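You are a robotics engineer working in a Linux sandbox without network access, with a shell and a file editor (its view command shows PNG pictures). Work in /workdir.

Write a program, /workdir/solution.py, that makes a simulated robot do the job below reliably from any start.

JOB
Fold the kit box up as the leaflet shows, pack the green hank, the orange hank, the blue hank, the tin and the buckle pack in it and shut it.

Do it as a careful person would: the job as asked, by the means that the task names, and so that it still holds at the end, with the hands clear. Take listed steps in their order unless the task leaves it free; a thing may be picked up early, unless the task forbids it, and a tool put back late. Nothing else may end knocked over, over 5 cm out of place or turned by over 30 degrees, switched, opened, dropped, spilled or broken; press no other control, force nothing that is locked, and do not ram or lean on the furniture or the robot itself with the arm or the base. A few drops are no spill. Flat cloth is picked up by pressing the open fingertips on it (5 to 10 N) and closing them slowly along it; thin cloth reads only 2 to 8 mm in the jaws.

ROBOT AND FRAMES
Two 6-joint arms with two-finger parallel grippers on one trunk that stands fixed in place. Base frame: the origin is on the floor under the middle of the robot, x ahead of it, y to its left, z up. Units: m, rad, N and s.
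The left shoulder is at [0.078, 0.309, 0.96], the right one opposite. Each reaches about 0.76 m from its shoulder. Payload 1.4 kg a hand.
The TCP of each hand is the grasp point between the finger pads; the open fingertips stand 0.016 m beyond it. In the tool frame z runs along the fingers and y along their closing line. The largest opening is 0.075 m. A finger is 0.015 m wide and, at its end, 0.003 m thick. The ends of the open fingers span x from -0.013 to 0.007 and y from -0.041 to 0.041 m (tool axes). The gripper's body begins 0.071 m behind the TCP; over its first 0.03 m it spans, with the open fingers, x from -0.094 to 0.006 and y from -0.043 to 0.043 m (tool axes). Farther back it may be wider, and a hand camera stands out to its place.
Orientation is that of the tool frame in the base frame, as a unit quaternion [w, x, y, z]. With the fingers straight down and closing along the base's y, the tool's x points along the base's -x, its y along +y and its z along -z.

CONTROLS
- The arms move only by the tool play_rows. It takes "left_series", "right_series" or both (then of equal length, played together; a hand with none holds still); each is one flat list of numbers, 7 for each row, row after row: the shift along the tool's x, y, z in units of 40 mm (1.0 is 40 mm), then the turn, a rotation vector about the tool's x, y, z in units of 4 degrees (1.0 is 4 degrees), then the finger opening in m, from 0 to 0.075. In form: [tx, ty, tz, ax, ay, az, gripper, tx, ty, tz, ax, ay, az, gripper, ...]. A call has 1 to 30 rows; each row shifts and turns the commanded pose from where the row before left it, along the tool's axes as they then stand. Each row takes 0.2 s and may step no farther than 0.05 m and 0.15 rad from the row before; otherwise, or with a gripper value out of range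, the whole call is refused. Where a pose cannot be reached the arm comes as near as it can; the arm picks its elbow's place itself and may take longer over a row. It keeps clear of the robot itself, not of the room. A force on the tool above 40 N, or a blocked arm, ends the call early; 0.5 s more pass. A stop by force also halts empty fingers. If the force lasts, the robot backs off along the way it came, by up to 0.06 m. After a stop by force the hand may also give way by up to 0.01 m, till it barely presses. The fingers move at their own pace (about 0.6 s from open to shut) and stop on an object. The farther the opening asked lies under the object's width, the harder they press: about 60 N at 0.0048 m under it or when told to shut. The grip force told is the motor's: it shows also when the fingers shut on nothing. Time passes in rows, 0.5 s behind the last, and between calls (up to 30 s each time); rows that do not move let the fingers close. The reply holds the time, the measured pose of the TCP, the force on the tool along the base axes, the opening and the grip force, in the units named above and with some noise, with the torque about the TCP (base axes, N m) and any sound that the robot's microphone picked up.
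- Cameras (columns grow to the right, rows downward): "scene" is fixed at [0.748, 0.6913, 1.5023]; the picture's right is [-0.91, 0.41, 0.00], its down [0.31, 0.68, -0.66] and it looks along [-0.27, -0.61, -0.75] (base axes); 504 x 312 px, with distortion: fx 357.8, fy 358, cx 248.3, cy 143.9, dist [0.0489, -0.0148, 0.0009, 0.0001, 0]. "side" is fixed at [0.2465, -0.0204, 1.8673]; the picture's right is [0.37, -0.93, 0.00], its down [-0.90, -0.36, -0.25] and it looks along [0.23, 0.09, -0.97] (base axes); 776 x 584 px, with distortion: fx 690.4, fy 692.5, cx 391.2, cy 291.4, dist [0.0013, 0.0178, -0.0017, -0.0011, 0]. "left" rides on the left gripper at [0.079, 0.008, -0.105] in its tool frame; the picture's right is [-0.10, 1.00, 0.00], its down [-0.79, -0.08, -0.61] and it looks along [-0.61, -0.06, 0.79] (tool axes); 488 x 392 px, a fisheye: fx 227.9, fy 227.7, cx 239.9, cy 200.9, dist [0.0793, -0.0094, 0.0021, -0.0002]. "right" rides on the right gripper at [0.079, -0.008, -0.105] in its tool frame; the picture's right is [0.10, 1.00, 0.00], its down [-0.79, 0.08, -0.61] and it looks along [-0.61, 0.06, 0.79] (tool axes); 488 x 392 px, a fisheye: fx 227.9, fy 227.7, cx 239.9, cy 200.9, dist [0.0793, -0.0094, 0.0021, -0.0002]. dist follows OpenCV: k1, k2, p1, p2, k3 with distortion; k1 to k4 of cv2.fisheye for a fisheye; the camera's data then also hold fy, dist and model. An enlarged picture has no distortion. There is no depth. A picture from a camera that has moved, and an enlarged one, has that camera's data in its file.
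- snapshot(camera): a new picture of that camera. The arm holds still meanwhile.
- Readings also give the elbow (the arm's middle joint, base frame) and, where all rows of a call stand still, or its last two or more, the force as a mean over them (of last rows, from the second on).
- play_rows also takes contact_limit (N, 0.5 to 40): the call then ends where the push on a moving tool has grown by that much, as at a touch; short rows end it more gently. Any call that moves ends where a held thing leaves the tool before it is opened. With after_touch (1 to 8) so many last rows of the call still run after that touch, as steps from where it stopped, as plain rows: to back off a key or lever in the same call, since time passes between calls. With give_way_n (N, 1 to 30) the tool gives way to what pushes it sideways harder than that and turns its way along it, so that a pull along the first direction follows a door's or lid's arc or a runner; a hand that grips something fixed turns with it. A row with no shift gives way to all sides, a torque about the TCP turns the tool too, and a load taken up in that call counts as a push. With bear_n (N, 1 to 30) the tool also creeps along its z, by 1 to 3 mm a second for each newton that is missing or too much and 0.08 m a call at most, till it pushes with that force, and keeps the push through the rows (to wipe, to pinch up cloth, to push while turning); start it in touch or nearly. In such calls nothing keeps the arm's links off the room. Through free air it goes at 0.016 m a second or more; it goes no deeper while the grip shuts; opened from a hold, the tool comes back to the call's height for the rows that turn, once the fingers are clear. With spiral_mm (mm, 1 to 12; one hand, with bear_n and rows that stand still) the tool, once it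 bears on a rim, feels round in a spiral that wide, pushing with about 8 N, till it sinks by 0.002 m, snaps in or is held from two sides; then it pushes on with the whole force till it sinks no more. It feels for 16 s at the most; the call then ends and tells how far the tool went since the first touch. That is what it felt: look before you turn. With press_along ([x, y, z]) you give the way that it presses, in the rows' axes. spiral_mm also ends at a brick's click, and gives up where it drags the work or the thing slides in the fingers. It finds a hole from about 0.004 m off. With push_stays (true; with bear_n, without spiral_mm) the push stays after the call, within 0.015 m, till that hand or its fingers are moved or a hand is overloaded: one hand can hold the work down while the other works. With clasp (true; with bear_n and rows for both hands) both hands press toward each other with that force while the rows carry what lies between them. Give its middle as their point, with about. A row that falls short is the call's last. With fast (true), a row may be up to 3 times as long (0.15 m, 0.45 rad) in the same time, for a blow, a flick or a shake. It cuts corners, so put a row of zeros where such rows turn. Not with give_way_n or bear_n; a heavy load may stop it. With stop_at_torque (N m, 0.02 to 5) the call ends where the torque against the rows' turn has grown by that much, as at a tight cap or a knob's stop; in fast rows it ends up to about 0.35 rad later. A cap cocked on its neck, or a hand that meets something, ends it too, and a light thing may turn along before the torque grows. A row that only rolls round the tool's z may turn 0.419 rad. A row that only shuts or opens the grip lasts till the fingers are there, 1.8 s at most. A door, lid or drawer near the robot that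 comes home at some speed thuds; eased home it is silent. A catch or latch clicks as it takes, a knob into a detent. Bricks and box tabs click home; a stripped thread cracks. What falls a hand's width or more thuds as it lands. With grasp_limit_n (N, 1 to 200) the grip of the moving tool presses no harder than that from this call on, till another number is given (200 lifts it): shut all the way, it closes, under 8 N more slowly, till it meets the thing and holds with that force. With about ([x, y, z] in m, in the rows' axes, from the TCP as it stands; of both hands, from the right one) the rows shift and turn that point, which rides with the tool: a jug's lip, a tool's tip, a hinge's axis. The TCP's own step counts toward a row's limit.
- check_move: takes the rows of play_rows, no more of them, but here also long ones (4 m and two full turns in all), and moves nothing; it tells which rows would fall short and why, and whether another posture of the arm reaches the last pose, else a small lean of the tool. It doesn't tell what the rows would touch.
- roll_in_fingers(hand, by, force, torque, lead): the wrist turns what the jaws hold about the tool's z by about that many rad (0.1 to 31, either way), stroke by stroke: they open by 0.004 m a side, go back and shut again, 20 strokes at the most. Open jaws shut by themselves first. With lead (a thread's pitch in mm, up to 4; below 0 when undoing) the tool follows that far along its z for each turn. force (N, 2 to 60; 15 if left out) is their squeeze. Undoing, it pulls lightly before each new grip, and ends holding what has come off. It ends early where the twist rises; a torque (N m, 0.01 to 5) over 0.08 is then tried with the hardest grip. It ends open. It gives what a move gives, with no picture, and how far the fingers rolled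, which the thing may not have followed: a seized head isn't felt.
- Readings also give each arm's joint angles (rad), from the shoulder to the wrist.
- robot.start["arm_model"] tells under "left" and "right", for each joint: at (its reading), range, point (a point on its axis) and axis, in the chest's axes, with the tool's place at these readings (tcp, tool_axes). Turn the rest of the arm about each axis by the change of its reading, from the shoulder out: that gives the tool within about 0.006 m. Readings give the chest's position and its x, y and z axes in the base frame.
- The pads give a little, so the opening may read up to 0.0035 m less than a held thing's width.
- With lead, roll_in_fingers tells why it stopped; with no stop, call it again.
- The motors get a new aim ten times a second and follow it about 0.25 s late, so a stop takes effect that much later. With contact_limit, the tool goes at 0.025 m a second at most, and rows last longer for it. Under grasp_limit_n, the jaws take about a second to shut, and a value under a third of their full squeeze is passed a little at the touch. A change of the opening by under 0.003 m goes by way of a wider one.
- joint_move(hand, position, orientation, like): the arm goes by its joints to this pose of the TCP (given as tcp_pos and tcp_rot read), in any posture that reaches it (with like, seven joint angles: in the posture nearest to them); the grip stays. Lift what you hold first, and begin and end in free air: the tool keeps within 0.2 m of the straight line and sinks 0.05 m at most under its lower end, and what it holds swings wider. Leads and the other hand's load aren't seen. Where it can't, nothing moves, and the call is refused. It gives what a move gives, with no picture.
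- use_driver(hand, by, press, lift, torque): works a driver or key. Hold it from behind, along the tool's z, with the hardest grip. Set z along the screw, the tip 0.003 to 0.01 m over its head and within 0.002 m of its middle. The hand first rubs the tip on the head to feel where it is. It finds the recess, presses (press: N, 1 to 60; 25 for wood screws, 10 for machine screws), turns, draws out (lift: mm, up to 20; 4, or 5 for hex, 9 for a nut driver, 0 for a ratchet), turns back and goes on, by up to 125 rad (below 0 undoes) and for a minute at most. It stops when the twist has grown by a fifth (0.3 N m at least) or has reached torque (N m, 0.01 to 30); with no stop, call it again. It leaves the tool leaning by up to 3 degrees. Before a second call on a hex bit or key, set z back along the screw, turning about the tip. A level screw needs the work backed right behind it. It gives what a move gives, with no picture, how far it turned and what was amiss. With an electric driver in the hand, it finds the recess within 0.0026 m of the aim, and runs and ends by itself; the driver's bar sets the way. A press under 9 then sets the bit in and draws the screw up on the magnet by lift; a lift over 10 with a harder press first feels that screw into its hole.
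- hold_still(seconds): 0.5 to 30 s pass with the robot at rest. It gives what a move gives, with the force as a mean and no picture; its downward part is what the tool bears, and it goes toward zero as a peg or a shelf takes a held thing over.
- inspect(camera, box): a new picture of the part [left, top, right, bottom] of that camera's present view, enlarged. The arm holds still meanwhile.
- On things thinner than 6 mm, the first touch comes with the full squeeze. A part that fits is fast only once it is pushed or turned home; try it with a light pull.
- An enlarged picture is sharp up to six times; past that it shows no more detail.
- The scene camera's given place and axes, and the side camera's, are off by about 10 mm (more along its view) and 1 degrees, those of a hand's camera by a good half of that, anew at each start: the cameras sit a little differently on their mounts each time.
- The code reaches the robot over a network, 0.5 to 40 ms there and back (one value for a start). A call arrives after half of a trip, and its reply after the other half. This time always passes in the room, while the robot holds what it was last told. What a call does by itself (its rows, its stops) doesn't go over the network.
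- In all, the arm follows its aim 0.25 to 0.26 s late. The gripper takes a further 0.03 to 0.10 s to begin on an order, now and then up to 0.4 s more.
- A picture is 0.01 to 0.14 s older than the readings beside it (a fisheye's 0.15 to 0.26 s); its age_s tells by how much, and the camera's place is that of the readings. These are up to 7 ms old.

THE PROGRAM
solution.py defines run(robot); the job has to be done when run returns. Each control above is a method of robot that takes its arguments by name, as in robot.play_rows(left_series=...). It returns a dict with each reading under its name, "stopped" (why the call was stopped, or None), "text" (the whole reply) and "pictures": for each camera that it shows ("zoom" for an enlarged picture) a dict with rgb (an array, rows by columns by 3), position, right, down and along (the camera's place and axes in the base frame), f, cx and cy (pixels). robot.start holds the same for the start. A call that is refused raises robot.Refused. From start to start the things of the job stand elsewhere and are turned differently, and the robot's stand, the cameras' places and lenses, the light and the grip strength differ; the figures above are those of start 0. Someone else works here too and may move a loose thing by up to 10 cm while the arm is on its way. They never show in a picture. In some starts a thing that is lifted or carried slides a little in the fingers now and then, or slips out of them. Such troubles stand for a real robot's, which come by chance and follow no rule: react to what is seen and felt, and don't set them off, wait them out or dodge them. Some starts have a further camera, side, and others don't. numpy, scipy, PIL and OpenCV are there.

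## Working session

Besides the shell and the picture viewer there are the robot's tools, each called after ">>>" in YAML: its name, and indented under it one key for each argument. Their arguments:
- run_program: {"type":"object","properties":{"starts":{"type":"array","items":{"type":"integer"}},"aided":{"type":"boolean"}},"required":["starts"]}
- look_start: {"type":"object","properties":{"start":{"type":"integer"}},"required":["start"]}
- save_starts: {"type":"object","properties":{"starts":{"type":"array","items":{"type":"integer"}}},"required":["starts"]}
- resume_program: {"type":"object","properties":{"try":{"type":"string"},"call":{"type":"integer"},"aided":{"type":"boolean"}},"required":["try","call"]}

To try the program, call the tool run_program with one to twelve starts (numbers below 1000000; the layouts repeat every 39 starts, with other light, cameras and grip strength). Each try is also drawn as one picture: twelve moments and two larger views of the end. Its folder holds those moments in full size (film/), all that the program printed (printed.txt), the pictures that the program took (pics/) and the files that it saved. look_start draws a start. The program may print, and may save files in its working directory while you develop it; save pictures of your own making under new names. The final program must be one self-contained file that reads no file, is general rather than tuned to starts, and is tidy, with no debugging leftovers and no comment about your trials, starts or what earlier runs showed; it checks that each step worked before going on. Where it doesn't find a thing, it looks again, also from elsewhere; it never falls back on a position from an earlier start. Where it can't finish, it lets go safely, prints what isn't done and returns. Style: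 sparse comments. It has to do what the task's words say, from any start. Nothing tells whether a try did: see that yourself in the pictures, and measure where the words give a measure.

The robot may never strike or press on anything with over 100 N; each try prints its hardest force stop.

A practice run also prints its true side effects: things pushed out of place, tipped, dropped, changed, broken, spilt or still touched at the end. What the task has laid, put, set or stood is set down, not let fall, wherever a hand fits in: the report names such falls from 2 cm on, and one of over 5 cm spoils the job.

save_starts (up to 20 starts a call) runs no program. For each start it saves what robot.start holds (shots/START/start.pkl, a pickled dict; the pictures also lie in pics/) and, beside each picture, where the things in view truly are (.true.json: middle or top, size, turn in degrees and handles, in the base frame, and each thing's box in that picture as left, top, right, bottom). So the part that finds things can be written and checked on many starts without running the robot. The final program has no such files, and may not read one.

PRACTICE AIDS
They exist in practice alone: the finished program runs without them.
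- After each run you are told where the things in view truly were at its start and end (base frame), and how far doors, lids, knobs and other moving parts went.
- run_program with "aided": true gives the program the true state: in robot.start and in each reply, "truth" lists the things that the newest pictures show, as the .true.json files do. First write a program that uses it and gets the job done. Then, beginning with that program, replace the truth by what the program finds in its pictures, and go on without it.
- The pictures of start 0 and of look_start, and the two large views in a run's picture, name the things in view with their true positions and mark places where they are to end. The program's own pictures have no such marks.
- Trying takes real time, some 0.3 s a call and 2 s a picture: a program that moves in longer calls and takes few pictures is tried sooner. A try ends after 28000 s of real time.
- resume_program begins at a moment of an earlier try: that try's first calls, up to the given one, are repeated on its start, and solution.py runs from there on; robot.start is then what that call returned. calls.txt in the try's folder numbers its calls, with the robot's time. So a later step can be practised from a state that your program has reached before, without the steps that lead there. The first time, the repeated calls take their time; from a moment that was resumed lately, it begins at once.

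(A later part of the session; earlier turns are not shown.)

>>> run_program:
  starts: [1122,1123,1124,1125,1126,1127,1128,1129]

```text
start 1122: the program ran to its end; ended at 848 s after 625 calls; force stops 2, the hardest at 40 N; side effects: none; picture: runs/111_start1122/film.png
truly, at the start (base frame, m): kit box middle [0.362, -0.04, 0.741], turned -28.0 degrees; green hank middle [0.265, -0.401, 0.75], turned -77.0 degrees; kit box inside top [0.362, -0.039, 0.743], turned -28.0 degrees; orange hank middle [0.342, -0.331, 0.75], turned -72.0 degrees; blue hank middle [0.278, 0.292, 0.75], turned 102.0 degrees; tin middle [0.586, -0.256, 0.749], turned -19.0 degrees; buckle pack middle [0.426, 0.337, 0.749], turned -18.0 degrees; kit box left side middle [0.249, 0.02, 0.741], turned to 0.0 degrees (shut 90.0, open 0.0); kit box left back ear middle [0.3, 0.115, 0.741], turned to 0.0 degrees (shut 90.0, open 0.0); kit box left front ear middle [0.198, -0.074, 0.741], turned to -0.0 degrees (shut 90.0, open 0.0); kit box back wall middle [0.413, 0.055, 0.741], turned to -0.0 degrees (shut 90.0, open 0.0); kit box left lid wing middle [0.36, 0.204, 0.741], turned to 0.0 degrees (shut 90.0, open 0.0); kit box front wall middle [0.31, -0.136, 0.741], turned to -0.0 degrees (shut 90.0, open 0.0); kit box wall top middle [0.296, -0.162, 0.741], turned to -0.0 degrees (shut 90.0, open 0.0); kit box inner wall middle [0.282, -0.188, 0.741], turned to -0.0 degrees (shut 90.0, open 0.0); kit box lid middle [0.462, 0.146, 0.741], turned to 0.0 degrees (shut 90.0, open 0.0)
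truly, at the end (base frame, m): kit box middle [0.408, -0.077, 0.741], turned -3.0 degrees; green hank middle [0.336, -0.076, 0.753], turned 89.0 degrees; kit box inside top [0.408, -0.076, 0.743], turned -3.0 degrees; orange hank middle [0.372, -0.074, 0.753], turned 88.0 degrees; blue hank middle [0.404, -0.067, 0.753], turned 82.0 degrees; tin middle [0.458, -0.101, 0.752], turned 68.0 degrees; buckle pack middle [0.459, -0.045, 0.752], turned -92.0 degrees; kit box wall top middle [0.404, -0.156, 0.795], turned to 88.4 degrees (shut 90.0, open 0.0); kit box left front ear middle [0.331, -0.152, 0.768], turned to 89.6 degrees (shut 90.0, open 0.0); kit box front wall middle [0.404, -0.159, 0.768], turned to 89.5 degrees (shut 90.0, open 0.0); kit box inner wall middle [0.404, -0.152, 0.769], turned to 90.9 degrees (shut 90.0, open 0.0); kit box lid flap middle [0.404, -0.148, 0.766], turned to 85.1 degrees (shut 90.0, open 0.0); kit box lid middle [0.408, -0.07, 0.791], turned to 94.7 degrees (shut 90.0, open 0.0); kit box left side middle [0.306, -0.072, 0.768], turned to 89.7 degrees (shut 90.0, open 0.0); kit box left lid wing middle [0.311, -0.068, 0.771], turned to 90.4 degrees (shut 90.0, open 0.0); kit box right lid wing middle [0.503, -0.078, 0.771], turned to 94.7 degrees (shut 90.0, open 0.0)
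truly, parts that move: kit box left side turns from 90 (shut) to 0 (open) degrees: 0 at the start, 0 to 150.7 on the way, 89.7 at the end; kit box left back ear turns from 90 (shut) to 0 (open) degrees: 0 at the start, -42.8 to 172 on the way, 89.7 at the end; kit box left front ear turns from 90 (shut) to 0 (open) degrees: -0 at the start, -42.9 to 172 on the way, 89.6 at the end; kit box back wall turns from 90 (shut) to 0 (open) degrees: -0 at the start, -1.3 to 90.6 on the way, 87.8 at the end; kit box left lid wing turns from 90 (shut) to 0 (open) degrees: 0 at the start, 0 to 172 on the way, 90.4 at the end; kit box front wall turns from 90 (shut) to 0 (open) degrees: -0 at the start, -2.3 to 90.6 on the way, 89.5 at the end; kit box wall top turns from 90 (shut) to 0 (open) degrees: -0 at the start, -0 to 89.3 on the way, 88.4 at the end; kit box inner wall turns from 90 (shut) to 0 (open) degrees: -0 at the start, -0 to 110.3 on the way, 90.9 at the end
The box is folded, packed and shut.

start 1123: the program ran to its end; ended at 809 s after 593 calls; force stops 0; side effects: none; picture: runs/111_start1123/film.png
truly, at the start (base frame, m): kit box middle [0.352, -0.062, 0.741], turned -13.0 degrees; green hank middle [0.413, -0.416, 0.75], turned -146.0 degrees; kit box inside top [0.352, -0.06, 0.743], turned -13.0 degrees; orange hank middle [0.27, -0.388, 0.75], turned 87.0 degrees; blue hank middle [0.292, 0.337, 0.75], turned -120.0 degrees; tin middle [0.366, -0.313, 0.749], turned -27.0 degrees; buckle pack middle [0.591, 0.269, 0.749], turned 92.0 degrees; cord end fuser plug middle [0.23, 0.553, 0.83], turned 180.0 degrees; kit box inner wall middle [0.315, -0.225, 0.741], turned to -0.0 degrees (shut 90.0, open 0.0); kit box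 wall top middle [0.321, -0.197, 0.741], turned to -0.0 degrees (shut 90.0, open 0.0); kit box front wall middle [0.328, -0.168, 0.741], turned to -0.0 degrees (shut 90.0, open 0.0); kit box lid flap middle [0.42, 0.24, 0.741], turned to 0.0 degrees (shut 90.0, open 0.0); cord end fuser cord middle [0.229, 0.641, 0.76]; kit box right front ear middle [0.453, -0.195, 0.741], turned to -0.0 degrees (shut 90.0, open 0.0); kit box left front ear middle [0.203, -0.139, 0.741], turned to -0.0 degrees (shut 90.0, open 0.0); kit box left lid wing middle [0.285, 0.173, 0.741], turned to 0.0 degrees (shut 90.0, open 0.0)
truly, at the end (base frame, m): kit box middle [0.41, -0.049, 0.741], turned -1.0 degrees; green hank middle [0.342, -0.04, 0.753], turned -91.0 degrees; kit box inside top [0.41, -0.047, 0.743], turned -1.0 degrees; orange hank middle [0.371, -0.044, 0.753], turned 90.0 degrees; blue hank middle [0.413, -0.045, 0.753], turned 82.0 degrees; tin middle [0.467, -0.076, 0.752], turned 62.0 degrees; buckle pack middle [0.463, -0.015, 0.752], turned 89.0 degrees; kit box wall top middle [0.409, -0.127, 0.795], turned to 87.5 degrees (shut 90.0, open 0.0); kit box left front ear middle [0.337, -0.126, 0.768], turned to 89.6 degrees (shut 90.0, open 0.0); kit box front wall middle [0.409, -0.13, 0.768], turned to 89.5 degrees (shut 90.0, open 0.0); kit box inner wall middle [0.409, -0.123, 0.769], turned to 91.7 degrees (shut 90.0, open 0.0); cord end fuser plug middle [0.23, 0.553, 0.83], turned 180.0 degrees; kit box lid flap middle [0.409, -0.119, 0.766], turned to 85.1 degrees (shut 90.0, open 0.0); kit box right front ear middle [0.481, -0.128, 0.768], turned to 89.6 degrees (shut 90.0, open 0.0); kit box left side middle [0.309, -0.047, 0.768], turned to 89.9 degrees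 (shut 90.0, open 0.0); kit box lid middle [0.41, -0.042, 0.791], turned to 94.7 degrees (shut 90.0, open 0.0)
truly, parts that move: kit box inner wall turns from 90 (shut) to 0 (open) degrees: -0 at the start, -0 to 122.8 on the way, 91.7 at the end; kit box wall top turns from 90 (shut) to 0 (open) degrees: -0 at the start, -0 to 88.8 on the way, 87.5 at the end; kit box front wall turns from 90 (shut) to 0 (open) degrees: -0 at the start, -2.1 to 90.6 on the way, 89.5 at the end; kit box lid flap turns from 90 (shut) to 0 (open) degrees: 0 at the start, 0 to 115.2 on the way, 85.1 at the end; kit box right front ear turns from 90 (shut) to 0 (open) degrees: -0 at the start, -75 to 172 on the way, 89.6 at the end; kit box left front ear turns from 90 (shut) to 0 (open) degrees: -0 at the start, -32.3 to 172 on the way, 89.6 at the end; kit box left lid wing turns from 90 (shut) to 0 (open) degrees: 0 at the start, 0 to 172 on the way, 90.3 at the end; kit box lid turns from 90 (shut) to 0 (open) degrees: 0 at the start, -11.4 to 94.7 on the way, 94.7 at the end
The box is folded, packed and shut.

start 1124: the program ran to its end; ended at 835 s after 605 calls; force stops 1, the hardest at 40 N; side effects: none; picture: runs/111_start1124/film.png
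truly, at the start (base frame, m): kit box middle [0.503, 0.058, 0.741], turned -178.0 degrees; green hank middle [0.45, -0.37, 0.75], turned -122.0 degrees; kit box inside top [0.503, 0.056, 0.743], turned -178.0 degrees; orange hank middle [0.549, -0.488, 0.75], turned 168.0 degrees; blue hank middle [0.374, 0.252, 0.75], turned -97.0 degrees; tin middle [0.591, -0.414, 0.749], turned 74.0 degrees; buckle pack middle [0.643, 0.319, 0.749], turned 69.0 degrees; kit box right side middle [0.375, 0.053, 0.741], turned to 0.0 degrees (shut 90.0, open 0.0); kit box right lid wing middle [0.394, -0.161, 0.741], turned to 0.0 degrees (shut 90.0, open 0.0); kit box right front ear middle [0.371, 0.161, 0.741], turned to -0.0 degrees (shut 90.0, open 0.0); kit box right back ear middle [0.379, -0.054, 0.741], turned to 0.0 degrees (shut 90.0, open 0.0); kit box lid flap middle [0.515, -0.251, 0.741], turned to 0.0 degrees (shut 90.0, open 0.0); kit box lid middle [0.511, -0.153, 0.741], turned to 0.0 degrees (shut 90.0, open 0.0); kit box front wall middle [0.499, 0.166, 0.741], turned to -0.0 degrees (shut 90.0, open 0.0); kit box wall top middle [0.498, 0.196, 0.741], turned to -0.0 degrees (shut 90.0, open 0.0); kit box back wall middle [0.507, -0.05, 0.741], turned to -0.0 degrees (shut 90.0, open 0.0)
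truly, at the end (base frame, m): kit box middle [0.448, 0.039, 0.741], turned -178.0 degrees; green hank middle [0.44, 0.032, 0.753], turned -91.0 degrees; kit box inside top [0.448, 0.038, 0.743], turned -178.0 degrees; orange hank middle [0.468, 0.034, 0.753], turned -91.0 degrees; blue hank middle [0.505, 0.041, 0.753], turned -87.0 degrees; tin middle [0.39, 0.072, 0.752], turned 166.0 degrees; buckle pack middle [0.392, 0.008, 0.752], turned 91.0 degrees; kit box wall top middle [0.445, 0.118, 0.795], turned to 86.8 degrees (shut 90.0, open 0.0); kit box right front ear middle [0.373, 0.115, 0.768], turned to 89.6 degrees (shut 90.0, open 0.0); cord end fuser plug middle [0.43, 0.553, 0.83], turned 180.0 degrees; kit box front wall middle [0.445, 0.121, 0.768], turned to 89.5 degrees (shut 90.0, open 0.0); kit box inner wall middle [0.445, 0.114, 0.769], turned to 92.5 degrees (shut 90.0, open 0.0); kit box lid flap middle [0.445, 0.109, 0.766], turned to 85.1 degrees (shut 90.0, open 0.0); charging pad plug middle [0.15, 0.553, 0.83], turned 180.0 degrees; kit box left front ear middle [0.517, 0.12, 0.768], turned to 89.6 degrees (shut 90.0, open 0.0); kit box right side middle [0.346, 0.036, 0.768], turned to 89.7 degrees (shut 90.0, open 0.0)
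truly, parts that move: kit box right side turns from 90 (shut) to 0 (open) degrees: 0 at the start, 0 to 158.7 on the way, 89.7 at the end; kit box right lid wing turns from 90 (shut) to 0 (open) degrees: 0 at the start, 0 to 172 on the way, 90.9 at the end; kit box right front ear turns from 90 (shut) to 0 (open) degrees: -0 at the start, -70.7 to 172 on the way, 89.6 at the end; kit box right back ear turns from 90 (shut) to 0 (open) degrees: 0 at the start, -70.6 to 172 on the way, 89.7 at the end; kit box lid flap turns from 90 (shut) to 0 (open) degrees: 0 at the start, 0 to 117 on the way, 85.1 at the end; kit box lid turns from 90 (shut) to 0 (open) degrees: 0 at the start, -8.4 to 94.7 on the way, 94.7 at the end; kit box front wall turns from 90 (shut) to 0 (open) degrees: -0 at the start, -2.1 to 90.6 on the way, 89.5 at the end; kit box wall top turns from 90 (shut) to 0 (open) degrees: -0 at the start, -0 to 87.9 on the way, 86.8 at the end
The box is folded, packed and shut.

start 1125: the program ran to its end; ended at 768 s after 558 calls; force stops 1, the hardest at 40 N; side effects: none; picture: runs/111_start1125/film.png
truly, at the start (base frame, m): kit box middle [0.486, -0.071, 0.741], turned -19.0 degrees; green hank middle [0.555, -0.312, 0.75], turned 46.0 degrees; kit box inside top [0.486, -0.069, 0.743], turned -19.0 degrees; orange hank middle [0.483, -0.417, 0.75], turned 59.0 degrees; blue hank middle [0.676, 0.377, 0.75], turned 72.0 degrees; tin middle [0.689, -0.279, 0.749], turned -105.0 degrees; buckle pack middle [0.491, 0.388, 0.749], turned -76.0 degrees; cord end fuser plug middle [0.38, 0.603, 0.83], turned 180.0 degrees; kit box left front ear middle [0.33, -0.131, 0.741], turned to -0.0 degrees (shut 90.0, open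 0.0); kit box inner wall middle [0.432, -0.229, 0.741], turned to -0.0 degrees (shut 90.0, open 0.0); kit box wall top middle [0.441, -0.201, 0.741], turned to -0.0 degrees (shut 90.0, open 0.0); kit box front wall middle [0.451, -0.173, 0.741], turned to -0.0 degrees (shut 90.0, open 0.0); kit box left side middle [0.365, -0.029, 0.741], turned to 0.0 degrees (shut 90.0, open 0.0); cord end fuser cord middle [0.379, 0.691, 0.76]; kit box right front ear middle [0.572, -0.214, 0.741], turned to -0.0 degrees (shut 90.0, open 0.0); kit box left back ear middle [0.399, 0.073, 0.741], turned to 0.0 degrees (shut 90.0, open 0.0)
truly, at the end (base frame, m): kit box middle [0.409, -0.075, 0.741], turned -2.0 degrees; green hank middle [0.341, -0.07, 0.753], turned 86.0 degrees; kit box inside top [0.409, -0.073, 0.743], turned -2.0 degrees; orange hank middle [0.379, -0.077, 0.753], turned -91.0 degrees; blue hank middle [0.416, -0.074, 0.753], turned -101.0 degrees; tin middle [0.46, -0.107, 0.752], turned -19.0 degrees; buckle pack middle [0.47, -0.045, 0.752], turned 178.0 degrees; kit box wall top middle [0.406, -0.153, 0.795], turned to 86.4 degrees (shut 90.0, open 0.0); kit box left front ear middle [0.334, -0.15, 0.768], turned to 89.6 degrees (shut 90.0, open 0.0); kit box front wall middle [0.406, -0.156, 0.768], turned to 89.5 degrees (shut 90.0, open 0.0); kit box inner wall middle [0.406, -0.149, 0.769], turned to 92.8 degrees (shut 90.0, open 0.0); kit box lid flap middle [0.406, -0.145, 0.766], turned to 85.2 degrees (shut 90.0, open 0.0); kit box lid middle [0.41, -0.068, 0.791], turned to 94.6 degrees (shut 90.0, open 0.0); kit box left side middle [0.308, -0.07, 0.768], turned to 89.7 degrees (shut 90.0, open 0.0); kit box left lid wing middle [0.313,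 -0.066, 0.771], turned to 90.9 degrees (shut 90.0, open 0.0); kit box right lid wing middle [0.503, -0.074, 0.771], turned to 100.4 degrees (shut 90.0, open 0.0)
truly, parts that move: kit box left front ear turns from 90 (shut) to 0 (open) degrees: -0 at the start, -73.3 to 172.1 on the way, 89.6 at the end; kit box inner wall turns from 90 (shut) to 0 (open) degrees: -0 at the start, -0 to 123.4 on the way, 92.8 at the end; kit box wall top turns from 90 (shut) to 0 (open) degrees: -0 at the start, -0 to 87.9 on the way, 86.4 at the end; kit box front wall turns from 90 (shut) to 0 (open) degrees: -0 at the start, -2 to 90.7 on the way, 89.5 at the end; kit box left side turns from 90 (shut) to 0 (open) degrees: 0 at the start, 0 to 159.4 on the way, 89.7 at the end; kit box right front ear turns from 90 (shut) to 0 (open) degrees: -0 at the start, -30.3 to 172 on the way, 89.6 at the end; kit box left back ear turns from 90 (shut) to 0 (open) degrees: 0 at the start, -73.3 to 172.1 on the way, 89.8 at the end; kit box left lid wing turns from 90 (shut) to 0 (open) degrees: 0 at the start, 0 to 172 on the way, 90.9 at the end
The box is folded, packed and shut.

start 1126: the program ran to its end; ended at 777 s after 566 calls; force stops 1, the hardest at 40 N; side effects: none; picture: runs/111_start1126/film.png
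truly, at the start (base frame, m): kit box middle [0.402, -0.013, 0.741], turned 18.0 degrees; green hank middle [0.406, -0.353, 0.75], turned 84.0 degrees; kit box inside top [0.402, -0.011, 0.743], turned 18.0 degrees; orange hank middle [0.463, -0.339, 0.75], turned 89.0 degrees; blue hank middle [0.371, 0.389, 0.75], turned -153.0 degrees; tin middle [0.667, -0.325, 0.749], turned 50.0 degrees; buckle pack middle [0.462, 0.328, 0.749], turned 93.0 degrees; kit box back wall middle [0.369, 0.09, 0.741], turned to -0.0 degrees (shut 90.0, open 0.0); kit box lid middle [0.337, 0.188, 0.741], turned to -0.0 degrees (shut 90.0, open 0.0); kit box left back ear middle [0.248, 0.05, 0.741], turned to 0.0 degrees (shut 90.0, open 0.0); kit box left lid wing middle [0.225, 0.155, 0.741], turned to 0.0 degrees (shut 90.0, open 0.0); kit box left front ear middle [0.314, -0.155, 0.741], turned to -0.0 degrees (shut 90.0, open 0.0); kit box left side middle [0.281, -0.052, 0.741], turned to 0.0 degrees (shut 90.0, open 0.0); kit box lid flap middle [0.307, 0.282, 0.741], turned to 0.0 degrees (shut 90.0, open 0.0); kit box right lid wing middle [0.448, 0.227, 0.741], turned to 0.0 degrees (shut 90.0, open 0.0); kit box right back ear middle [0.491, 0.129, 0.741], turned to 0.0 degrees (shut 90.0, open 0.0)
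truly, at the end (base frame, m): kit box middle [0.399, -0.066, 0.741], turned 2.0 degrees; green hank middle [0.324, -0.068, 0.753], turned -86.0 degrees; kit box inside top [0.399, -0.065, 0.743], turned 2.0 degrees; orange hank middle [0.369, -0.063, 0.753], turned 93.0 degrees; blue hank middle [0.399, -0.061, 0.753], turned 88.0 degrees; tin middle [0.453, -0.089, 0.752], turned 141.0 degrees; buckle pack middle [0.45, -0.033, 0.752], turned 91.0 degrees; kit box wall top middle [0.402, -0.145, 0.795], turned to 86.8 degrees (shut 90.0, open 0.0); kit box left front ear middle [0.33, -0.148, 0.768], turned to 89.6 degrees (shut 90.0, open 0.0); kit box front wall middle [0.402, -0.148, 0.768], turned to 89.5 degrees (shut 90.0, open 0.0); kit box inner wall middle [0.402, -0.141, 0.769], turned to 92.4 degrees (shut 90.0, open 0.0); kit box lid flap middle [0.402, -0.137, 0.766], turned to 85.1 degrees (shut 90.0, open 0.0); kit box right front ear middle [0.474, -0.142, 0.768], turned to 89.6 degrees (shut 90.0, open 0.0); kit box left side middle [0.297, -0.071, 0.768], turned to 89.7 degrees (shut 90.0, open 0.0); kit box lid middle [0.398, -0.059, 0.791], turned to 94.7 degrees (shut 90.0, open 0.0); kit box left lid wing middle [0.302, -0.066, 0.771], turned to 90.4 degrees (shut 90.0, open 0.0)
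truly, parts that move: kit box back wall turns from 90 (shut) to 0 (open) degrees: -0 at the start, -1.2 to 90.6 on the way, 87.8 at the end; kit box lid turns from 90 (shut) to 0 (open) degrees: -0 at the start, -6.5 to 94.7 on the way, 94.7 at the end; kit box left back ear turns from 90 (shut) to 0 (open) degrees: 0 at the start, -72.4 to 172 on the way, 89.7 at the end; kit box left lid wing turns from 90 (shut) to 0 (open) degrees: 0 at the start, 0 to 171.7 on the way, 90.4 at the end; kit box left front ear turns from 90 (shut) to 0 (open) degrees: -0 at the start, -72.4 to 172 on the way, 89.6 at the end; kit box left side turns from 90 (shut) to 0 (open) degrees: 0 at the start, 0 to 159.1 on the way, 89.7 at the end; kit box lid flap turns from 90 (shut) to 0 (open) degrees: 0 at the start, 0 to 119.2 on the way, 85.1 at the end; kit box right lid wing turns from 90 (shut) to 0 (open) degrees: 0 at the start, 0 to 172 on the way, 94.9 at the end
The box is folded, packed and shut.

start 1127: the program ran to its end; ended at 791 s after 577 calls; force stops 2, the hardest at 40 N; side effects: none; picture: runs/111_start1127/film.png
truly, at the start (base frame, m): kit box middle [0.361, 0.077, 0.741], turned -14.0 degrees; green hank middle [0.258, -0.269, 0.75], turned 75.0 degrees; kit box inside top [0.362, 0.078, 0.743], turned -14.0 degrees; orange hank middle [0.403, -0.292, 0.75], turned -85.0 degrees; blue hank middle [0.278, 0.45, 0.75], turned 140.0 degrees; tin middle [0.472, -0.21, 0.749], turned -13.0 degrees; buckle pack middle [0.371, 0.48, 0.749], turned -42.0 degrees; kit box inner wall middle [0.32, -0.086, 0.741], turned to -0.0 degrees (shut 90.0, open 0.0); kit box wall top middle [0.327, -0.057, 0.741], turned to -0.0 degrees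 (shut 90.0, open 0.0); kit box front wall middle [0.335, -0.028, 0.741], turned to -0.0 degrees (shut 90.0, open 0.0); kit box right front ear middle [0.459, -0.059, 0.741], turned to -0.0 degrees (shut 90.0, open 0.0); kit box left front ear middle [0.211, 0.004, 0.741], turned to -0.0 degrees (shut 90.0, open 0.0); kit box left back ear middle [0.263, 0.212, 0.741], turned to 0.0 degrees (shut 90.0, open 0.0); kit box left side middle [0.237, 0.108, 0.741], turned to 0.0 degrees (shut 90.0, open 0.0); kit box back wall middle [0.388, 0.182, 0.741], turned to -0.0 degrees (shut 90.0, open 0.0); kit box left lid wing middle [0.3, 0.314, 0.741], turned to 0.0 degrees (shut 90.0, open 0.0)
truly, at the end (base frame, m): kit box middle [0.425, -0.034, 0.741], turned 2.0 degrees; green hank middle [0.353, -0.035, 0.753], turned 93.0 degrees; kit box inside top [0.425, -0.032, 0.743], turned 2.0 degrees; orange hank middle [0.392, -0.032, 0.753], turned -84.0 degrees; blue hank middle [0.426, -0.029, 0.753], turned 86.0 degrees; tin middle [0.478, -0.058, 0.752], turned 20.0 degrees; buckle pack middle [0.473, -0.002, 0.752], turned -94.0 degrees; kit box left front ear middle [0.356, -0.116, 0.768], turned to 89.6 degrees (shut 90.0, open 0.0); kit box wall top middle [0.429, -0.113, 0.795], turned to 87.8 degrees (shut 90.0, open 0.0); kit box front wall middle [0.429, -0.116, 0.768], turned to 89.5 degrees (shut 90.0, open 0.0); kit box inner wall middle [0.428, -0.109, 0.769], turned to 91.4 degrees (shut 90.0, open 0.0); kit box lid flap middle [0.428, -0.104, 0.766], turned to 85.1 degrees (shut 90.0, open 0.0); kit box left back ear middle [0.35, 0.041, 0.768], turned to 89.7 degrees (shut 90.0, open 0.0); kit box left side middle [0.324, -0.039, 0.768], turned to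 89.7 degrees (shut 90.0, open 0.0); kit box left lid wing middle [0.328, -0.034, 0.771], turned to 90.5 degrees (shut 90.0, open 0.0); kit box back wall middle [0.422, 0.048, 0.768], turned to 87.8 degrees (shut 90.0, open 0.0)
truly, parts that move: kit box inner wall turns from 90 (shut) to 0 (open) degrees: -0 at the start, -0 to 123.6 on the way, 91.4 at the end; kit box wall top turns from 90 (shut) to 0 (open) degrees: -0 at the start, -0 to 88.8 on the way, 87.8 at the end; kit box front wall turns from 90 (shut) to 0 (open) degrees: -0 at the start, -1.7 to 90.6 on the way, 89.5 at the end; kit box right front ear turns from 90 (shut) to 0 (open) degrees: -0 at the start, -27.9 to 172.1 on the way, 89.6 at the end; kit box left front ear turns from 90 (shut) to 0 (open) degrees: -0 at the start, -72.2 to 94 on the way, 89.6 at the end; kit box left back ear turns from 90 (shut) to 0 (open) degrees: 0 at the start, -72.2 to 172 on the way, 89.7 at the end; kit box left side turns from 90 (shut) to 0 (open) degrees: 0 at the start, 0 to 159.1 on the way, 89.7 at the end; kit box back wall turns from 90 (shut) to 0 (open) degrees: -0 at the start, -1.3 to 90.6 on the way, 87.8 at the end
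The box is folded, packed and shut.

start 1128: the program ran to its end; ended at 1074 s after 873 calls; force stops 2, the hardest at 40 N; side effects: none; picture: runs/111_start1128/film.png
truly, at the start (base frame, m): kit box middle [0.485, 0.112, 0.741], turned 144.0 degrees; green hank middle [0.313, -0.373, 0.75], turned 164.0 degrees; kit box inside top [0.484, 0.111, 0.743], turned 144.0 degrees; orange hank middle [0.327, -0.281, 0.75], turned -55.0 degrees; blue hank middle [0.352, 0.331, 0.75], turned -174.0 degrees; tin middle [0.512, -0.319, 0.749], turned 2.0 degrees; buckle pack middle [0.499, 0.42, 0.749], turned -85.0 degrees; kit box right side middle [0.381, 0.188, 0.741], turned to 0.0 degrees (shut 90.0, open 0.0); kit box right front ear middle [0.445, 0.275, 0.741], turned to -0.0 degrees (shut 90.0, open 0.0); kit box right back ear middle [0.318, 0.101, 0.741], turned to 0.0 degrees (shut 90.0, open 0.0); kit box right lid wing middle [0.263, 0.008, 0.741], turned to 0.0 degrees (shut 90.0, open 0.0); kit box front wall middle [0.549, 0.199, 0.741], turned to -0.0 degrees (shut 90.0, open 0.0); kit box lid flap middle [0.302, -0.138, 0.741], turned to 0.0 degrees (shut 90.0, open 0.0); kit box lid middle [0.36, -0.058, 0.741], turned to 0.0 degrees (shut 90.0, open 0.0); kit box wall top middle [0.566, 0.224, 0.741], turned to -0.0 degrees (shut 90.0, open 0.0); kit box back wall middle [0.421, 0.025, 0.741], turned to -0.0 degrees (shut 90.0, open 0.0)
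truly, at the end (base frame, m): kit box middle [0.428, 0.116, 0.741], turned 176.0 degrees; green hank middle [0.419, 0.101, 0.753], turned -100.0 degrees; kit box inside top [0.428, 0.114, 0.743], turned 176.0 degrees; orange hank middle [0.448, 0.099, 0.753], turned 80.0 degrees; blue hank middle [0.487, 0.108, 0.753], turned 86.0 degrees; tin middle [0.375, 0.152, 0.752], turned 58.0 degrees; kit box right front ear middle [0.362, 0.199, 0.768], turned to 89.6 degrees (shut 90.0, open 0.0); kit box wall top middle [0.434, 0.194, 0.795], turned to 85.8 degrees (shut 90.0, open 0.0); kit box front wall middle [0.434, 0.197, 0.768], turned to 89.5 degrees (shut 90.0, open 0.0); kit box inner wall middle [0.434, 0.19, 0.769], turned to 93.4 degrees (shut 90.0, open 0.0); kit box lid flap middle [0.433, 0.186, 0.766], turned to 85.3 degrees (shut 90.0, open 0.0); kit box right side middle [0.327, 0.123, 0.768], turned to 89.8 degrees (shut 90.0, open 0.0); kit box right lid wing middle [0.331, 0.118, 0.771], turned to 90.7 degrees (shut 90.0, open 0.0); kit box lid middle [0.428, 0.109, 0.791], turned to 94.5 degrees (shut 90.0, open 0.0); kit box left front ear middle [0.505, 0.189, 0.767], turned to 89.6 degrees (shut 90.0, open 0.0); cord end fuser plug middle [0.33, 0.603, 0.83], turned 180.0 degrees
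truly, parts that move: kit box right side turns from 90 (shut) to 0 (open) degrees: 0 at the start, 0 to 161.6 on the way, 89.8 at the end; kit box right front ear turns from 90 (shut) to 0 (open) degrees: -0 at the start, -75.3 to 172 on the way, 89.6 at the end; kit box right back ear turns from 90 (shut) to 0 (open) degrees: 0 at the start, -75.6 to 172 on the way, 90.6 at the end; kit box right lid wing turns from 90 (shut) to 0 (open) degrees: 0 at the start, 0 to 172 on the way, 90.7 at the end; kit box front wall turns from 90 (shut) to 0 (open) degrees: -0 at the start, -2 to 90.7 on the way, 89.5 at the end; kit box lid flap turns from 90 (shut) to 0 (open) degrees: 0 at the start, 0 to 122.7 on the way, 85.3 at the end; kit box lid turns from 90 (shut) to 0 (open) degrees: 0 at the start, -8 to 94.6 on the way, 94.5 at the end; kit box wall top turns from 90 (shut) to 0 (open) degrees: -0 at the start, -0 to 87.2 on the way, 85.8 at the end
The box is folded, packed and shut.

start 1129: the program ran to its end; ended at 828 s after 602 calls; force stops 1, the hardest at 40 N; side effects: none; picture: runs/111_start1129/film.png
truly, at the start (base frame, m): kit box middle [0.303, 0.04, 0.741], turned -12.0 degrees; green hank middle [0.458, -0.256, 0.75], turned -77.0 degrees; kit box inside top [0.304, 0.042, 0.743], turned -12.0 degrees; orange hank middle [0.222, -0.251, 0.75], turned -154.0 degrees; blue hank middle [0.337, 0.492, 0.75], turned 89.0 degrees; tin middle [0.348, -0.305, 0.749], turned -19.0 degrees; buckle pack middle [0.496, 0.39, 0.749], turned -66.0 degrees; kit box front wall middle [0.281, -0.066, 0.741], turned to -0.0 degrees (shut 90.0, open 0.0); kit box wall top middle [0.275, -0.095, 0.741], turned to -0.0 degrees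 (shut 90.0, open 0.0); kit box inner wall middle [0.269, -0.124, 0.741], turned to -0.0 degrees (shut 90.0, open 0.0); kit box back wall middle [0.326, 0.146, 0.741], turned to -0.0 degrees (shut 90.0, open 0.0); kit box left front ear middle [0.156, -0.039, 0.741], turned to -0.0 degrees (shut 90.0, open 0.0); kit box left back ear middle [0.201, 0.172, 0.741], turned to 0.0 degrees (shut 90.0, open 0.0); kit box right front ear middle [0.406, -0.092, 0.741], turned to -0.0 degrees (shut 90.0, open 0.0); kit box lid middle [0.347, 0.247, 0.741], turned to 0.0 degrees (shut 90.0, open 0.0); kit box left side middle [0.178, 0.067, 0.741], turned to 0.0 degrees (shut 90.0, open 0.0)
truly, at the end (base frame, m): kit box middle [0.363, -0.056, 0.741], turned 4.0 degrees; green hank middle [0.299, -0.06, 0.753], turned -86.0 degrees; kit box inside top [0.363, -0.054, 0.743], turned 4.0 degrees; orange hank middle [0.334, -0.055, 0.753], turned -83.0 degrees; blue hank middle [0.367, -0.05, 0.753], turned -92.0 degrees; tin middle [0.418, -0.075, 0.752], turned 76.0 degrees; buckle pack middle [0.414, -0.022, 0.752], turned -86.0 degrees; kit box wall top middle [0.369, -0.134, 0.795], turned to 86.6 degrees (shut 90.0, open 0.0); kit box left front ear middle [0.298, -0.14, 0.767], turned to 89.6 degrees (shut 90.0, open 0.0); kit box front wall middle [0.369, -0.138, 0.768], turned to 89.5 degrees (shut 90.0, open 0.0); kit box inner wall middle [0.369, -0.131, 0.769], turned to 92.6 degrees (shut 90.0, open 0.0); kit box lid flap middle [0.368, -0.126, 0.766], turned to 85.1 degrees (shut 90.0, open 0.0); kit box right front ear middle [0.441, -0.129, 0.768], turned to 89.6 degrees (shut 90.0, open 0.0); kit box lid middle [0.362, -0.049, 0.791], turned to 94.7 degrees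 (shut 90.0, open 0.0); kit box left side middle [0.262, -0.064, 0.768], turned to 91.4 degrees (shut 90.0, open 0.0); kit box left lid wing middle [0.267, -0.059, 0.771], turned to 94.4 degrees (shut 90.0, open 0.0)
truly, parts that move: kit box front wall turns from 90 (shut) to 0 (open) degrees: -0 at the start, -1.1 to 90.6 on the way, 89.5 at the end; kit box wall top turns from 90 (shut) to 0 (open) degrees: -0 at the start, -0 to 88.2 on the way, 86.6 at the end; kit box inner wall turns from 90 (shut) to 0 (open) degrees: -0 at the start, -0 to 122.6 on the way, 92.6 at the end; kit box back wall turns from 90 (shut) to 0 (open) degrees: -0 at the start, -1.2 to 90.6 on the way, 87.8 at the end; kit box left front ear turns from 90 (shut) to 0 (open) degrees: -0 at the start, -47.4 to 172 on the way, 89.6 at the end; kit box left back ear turns from 90 (shut) to 0 (open) degrees: 0 at the start, -47.7 to 172 on the way, 89.5 at the end; kit box right front ear turns from 90 (shut) to 0 (open) degrees: -0 at the start, -17.1 to 172 on the way, 89.6 at the end; kit box lid turns from 90 (shut) to 0 (open) degrees: 0 at the start, -10.9 to 94.7 on the way, 94.7 at the end
The box is folded, packed and shut.
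```

View /workdir/runs/111_start1128/film.png

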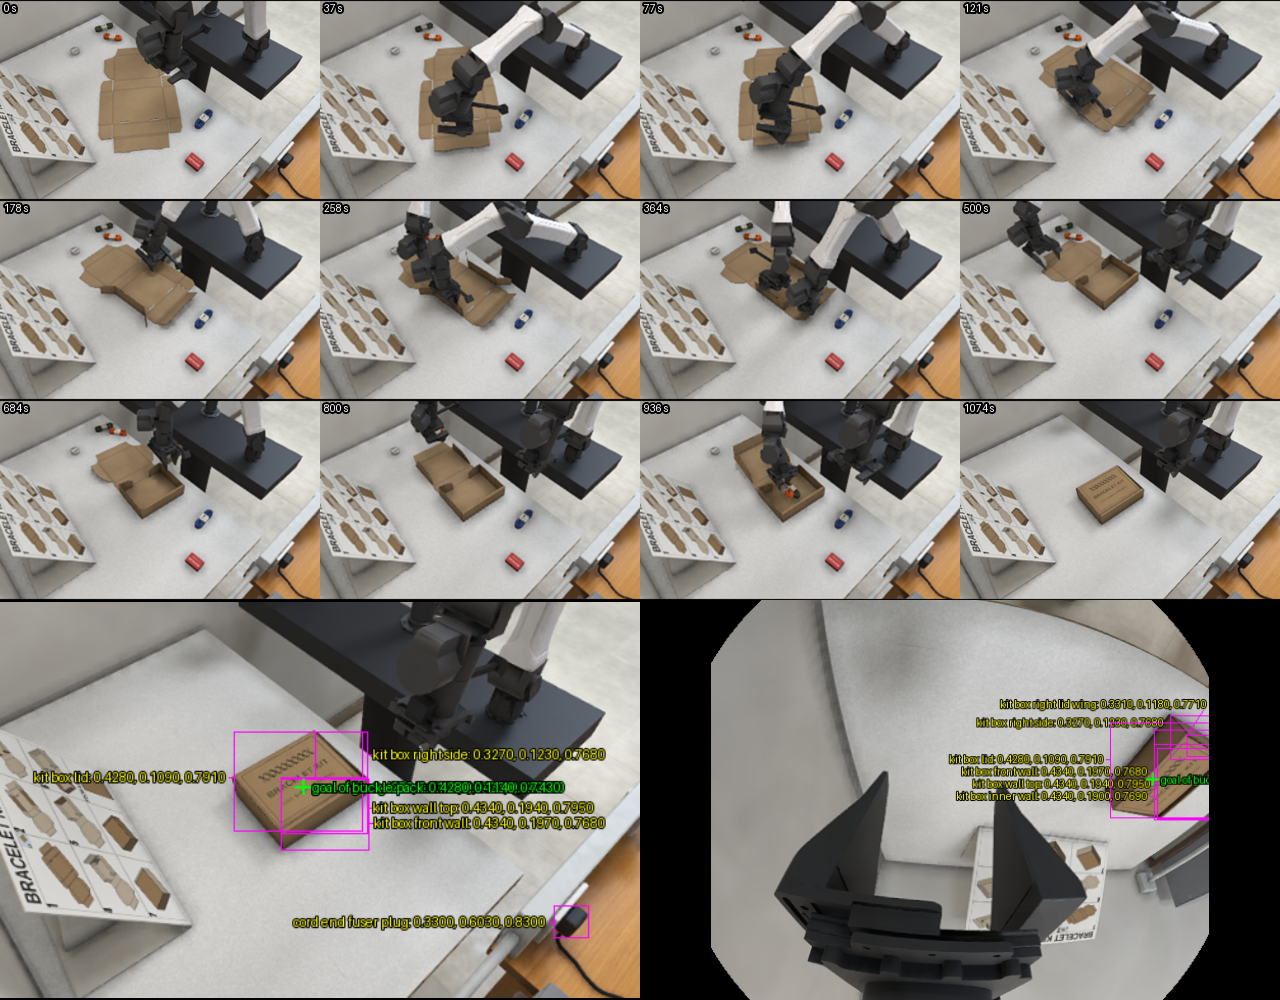

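```bash
cd /workdir; ls runs/111_start1128 runs/111_start1128/film; ls runs/111_start1128/pics | grep png | tail -40; head -5 runs/111_start1128/calls.txt; cat dev/cl.py
```

```text
runs/111_start1128:
calls.txt
film
film.png
pics
printed.txt
solution.py

runs/111_start1128/film:
00_0s.png
01_37s.png
02_77s.png
03_121s.png
04_178s.png
05_258s.png
06_364s.png
07_500s.png
08_684s.png
09_800s.png
10_936s.png
11_1074s.png
690_right.png
693_right.png
694_right.png
699_right.png
704_right.png
711_left.png
714_right.png
718_right.png
724_left.png
727_right.png
731_right.png
738_right.png
753_left.png
754_right.png
757_left.png
758_right.png
761_left.png
762_right.png
765_left.png
766_right.png
769_left.png
770_right.png
775_right.png
786_right.png
797_right.png
804_right.png
814_right.png
825_left.png
833_left.png
841_right.png
851_right.png
863_left.png
876_left.png
881_left.png
889_left.png
897_left.png
902_right.png
903_left.png
916_left.png
927_left.png
1 0.1 s check_move
2 1.8 s play_rows
3 1.9 s snapshot
4 1.9 s snapshot
5 2.0 s check_move
# compact log: python3 dev/cl.py run_glob [from_t] [to_t] [drop-regex]
import sys,re,glob,ast
d=sorted(glob.glob('/workdir/runs/'+sys.argv[1]) or glob.glob('/workdir/runs/'+sys.argv[1]+'*'))[-1]; a=float(sys.argv[2]) if len(sys.argv)>2 else 0; b=float(sys.argv[3]) if len(sys.argv)>3 else 1e9
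drop=sys.argv[4] if len(sys.argv)>4 else '^keep'
def short(k): return k.replace('lid wing','w').replace('wing','w').replace('lid flap','flap').replace('right ','R').replace('left ','L').replace('front ear','fe').replace('back ear','be').replace('side','s').replace('front wall','F').replace('wall top','T').replace('inner wall','I').replace('back wall','B')
t=0; prev={'look':{},'true':{}}; print(d)
for l in open(d+'/log.txt'):
    l=l.rstrip(); m=re.match(r'(\d+) ',l)
    if m: t=int(m.group(1))
    kind='look' if l.startswith('  look') else 'true'
    def f(m):
        try: D=ast.literal_eval(m.group(0))
        except Exception: return m.group(0)
        P=prev[kind]; out=' '.join('%s%d'%(short(k)+'=',v) for k,v in D.items() if abs(P.get(k,0)-v)>=2)
        P.update({k:v for k,v in D.items() if abs(P.get(k,0)-v)>=2}); return '{'+out+'}'
    l=re.sub(r'\{[^}]*\}',f,l); l=re.sub(r'stops so far: \d+(, the hardest at \d+ N)?|np.float64','',l); l=l if l.startswith('WHY') else re.sub(r'stopped in row[^{]*','',l); l=re.sub(r'\[\(0\.(\d+), (-?[\d.]+), (-?\d+)\.0, (\d+)\)\]',r'@\1,\2,\3,\4',l)
    l=re.sub(r'(\d)\.\d+(?=[ \]]|$)',r'\1',l) if kind=='look' and 0 else l
    l=l.replace('(the readings are from after the stop); the commanded pose is now the measured one','').replace('| ','').replace('  ',' ')
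    if kind=='look':
        if '{}' in l and float(l.split()[3])>.7: continue
        l=re.sub(r'\[.*',lambda m:'['+' '.join('%.0f'%float(x) for x in m.group(0).strip('[]').split())+']',l)
    if a<=t<=b and not re.search(drop,l): print(l[:230])
```

```bash
cd /workdir; python3 - <<'E'
import cv2,numpy as np,glob
fs=sorted(glob.glob('runs/111_start1128/pics/*.png'),key=lambda f:int(f.split('/')[-1].split('_')[0]))
fs=[f for f in fs if int(f.split('/')[-1].split('_')[0]) in (876,881,889,897,902,903)]
ims=[cv2.putText(cv2.imread(f),f.split('/')[-1],(5,20),0,.6,(0,255,0),2) for f in fs]
cv2.imwrite('my/s1128.png',np.vstack([np.hstack(ims[:3]),np.hstack(ims[3:6])]))
E
awk '$2>790 && $2<945' runs/111_start1128/calls.txt | awk '{printf "%s:%s ", int($2), substr($4,1,1)}' | fold -w 220
```

```text
791:p 796:p 797:p 797:s 799:c 799:c 799:c 802:p 803:h 803:s 803:c 806:p 806:s 813:p 815:p 817:p 817:s 819:p 820:c 820:c 820:c 824:p 824:s 824:c 827:p 827:s 830:p 835:p 837:p 837:s 840:p 842:c 842:c 842:c 845:p 845:s 847:
p 848:p 850:p 852:p 853:h 854:p 857:p 857:j 858:h 861:p 862:j 863:h 863:c 865:p 865:s 865:s 865:c 867:p 867:s 867:s 868:c 870:p 870:s 870:s 870:c 872:p 872:s 872:s 872:c 873:p 874:s 874:s 876:c 876:c 876:c 878:p 878:s 88
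0:p 881:p 883:p 885:p 886:h 888:p 888:c 894:p 895:h 895:s 897:p 898:p 901:p 904:p 904:c 904:c 906:c 906:c 906:c 910:p 910:s 911:c 911:c 913:c 913:c 913:c 915:p 915:s 916:p 918:p 921:p 922:h 923:p 923:c 930:p 931:h 932:h 
932:s 934:p 935:p 935:p 938:p 940:p 941:c 941:c 941:c 943:p 943:s 
```

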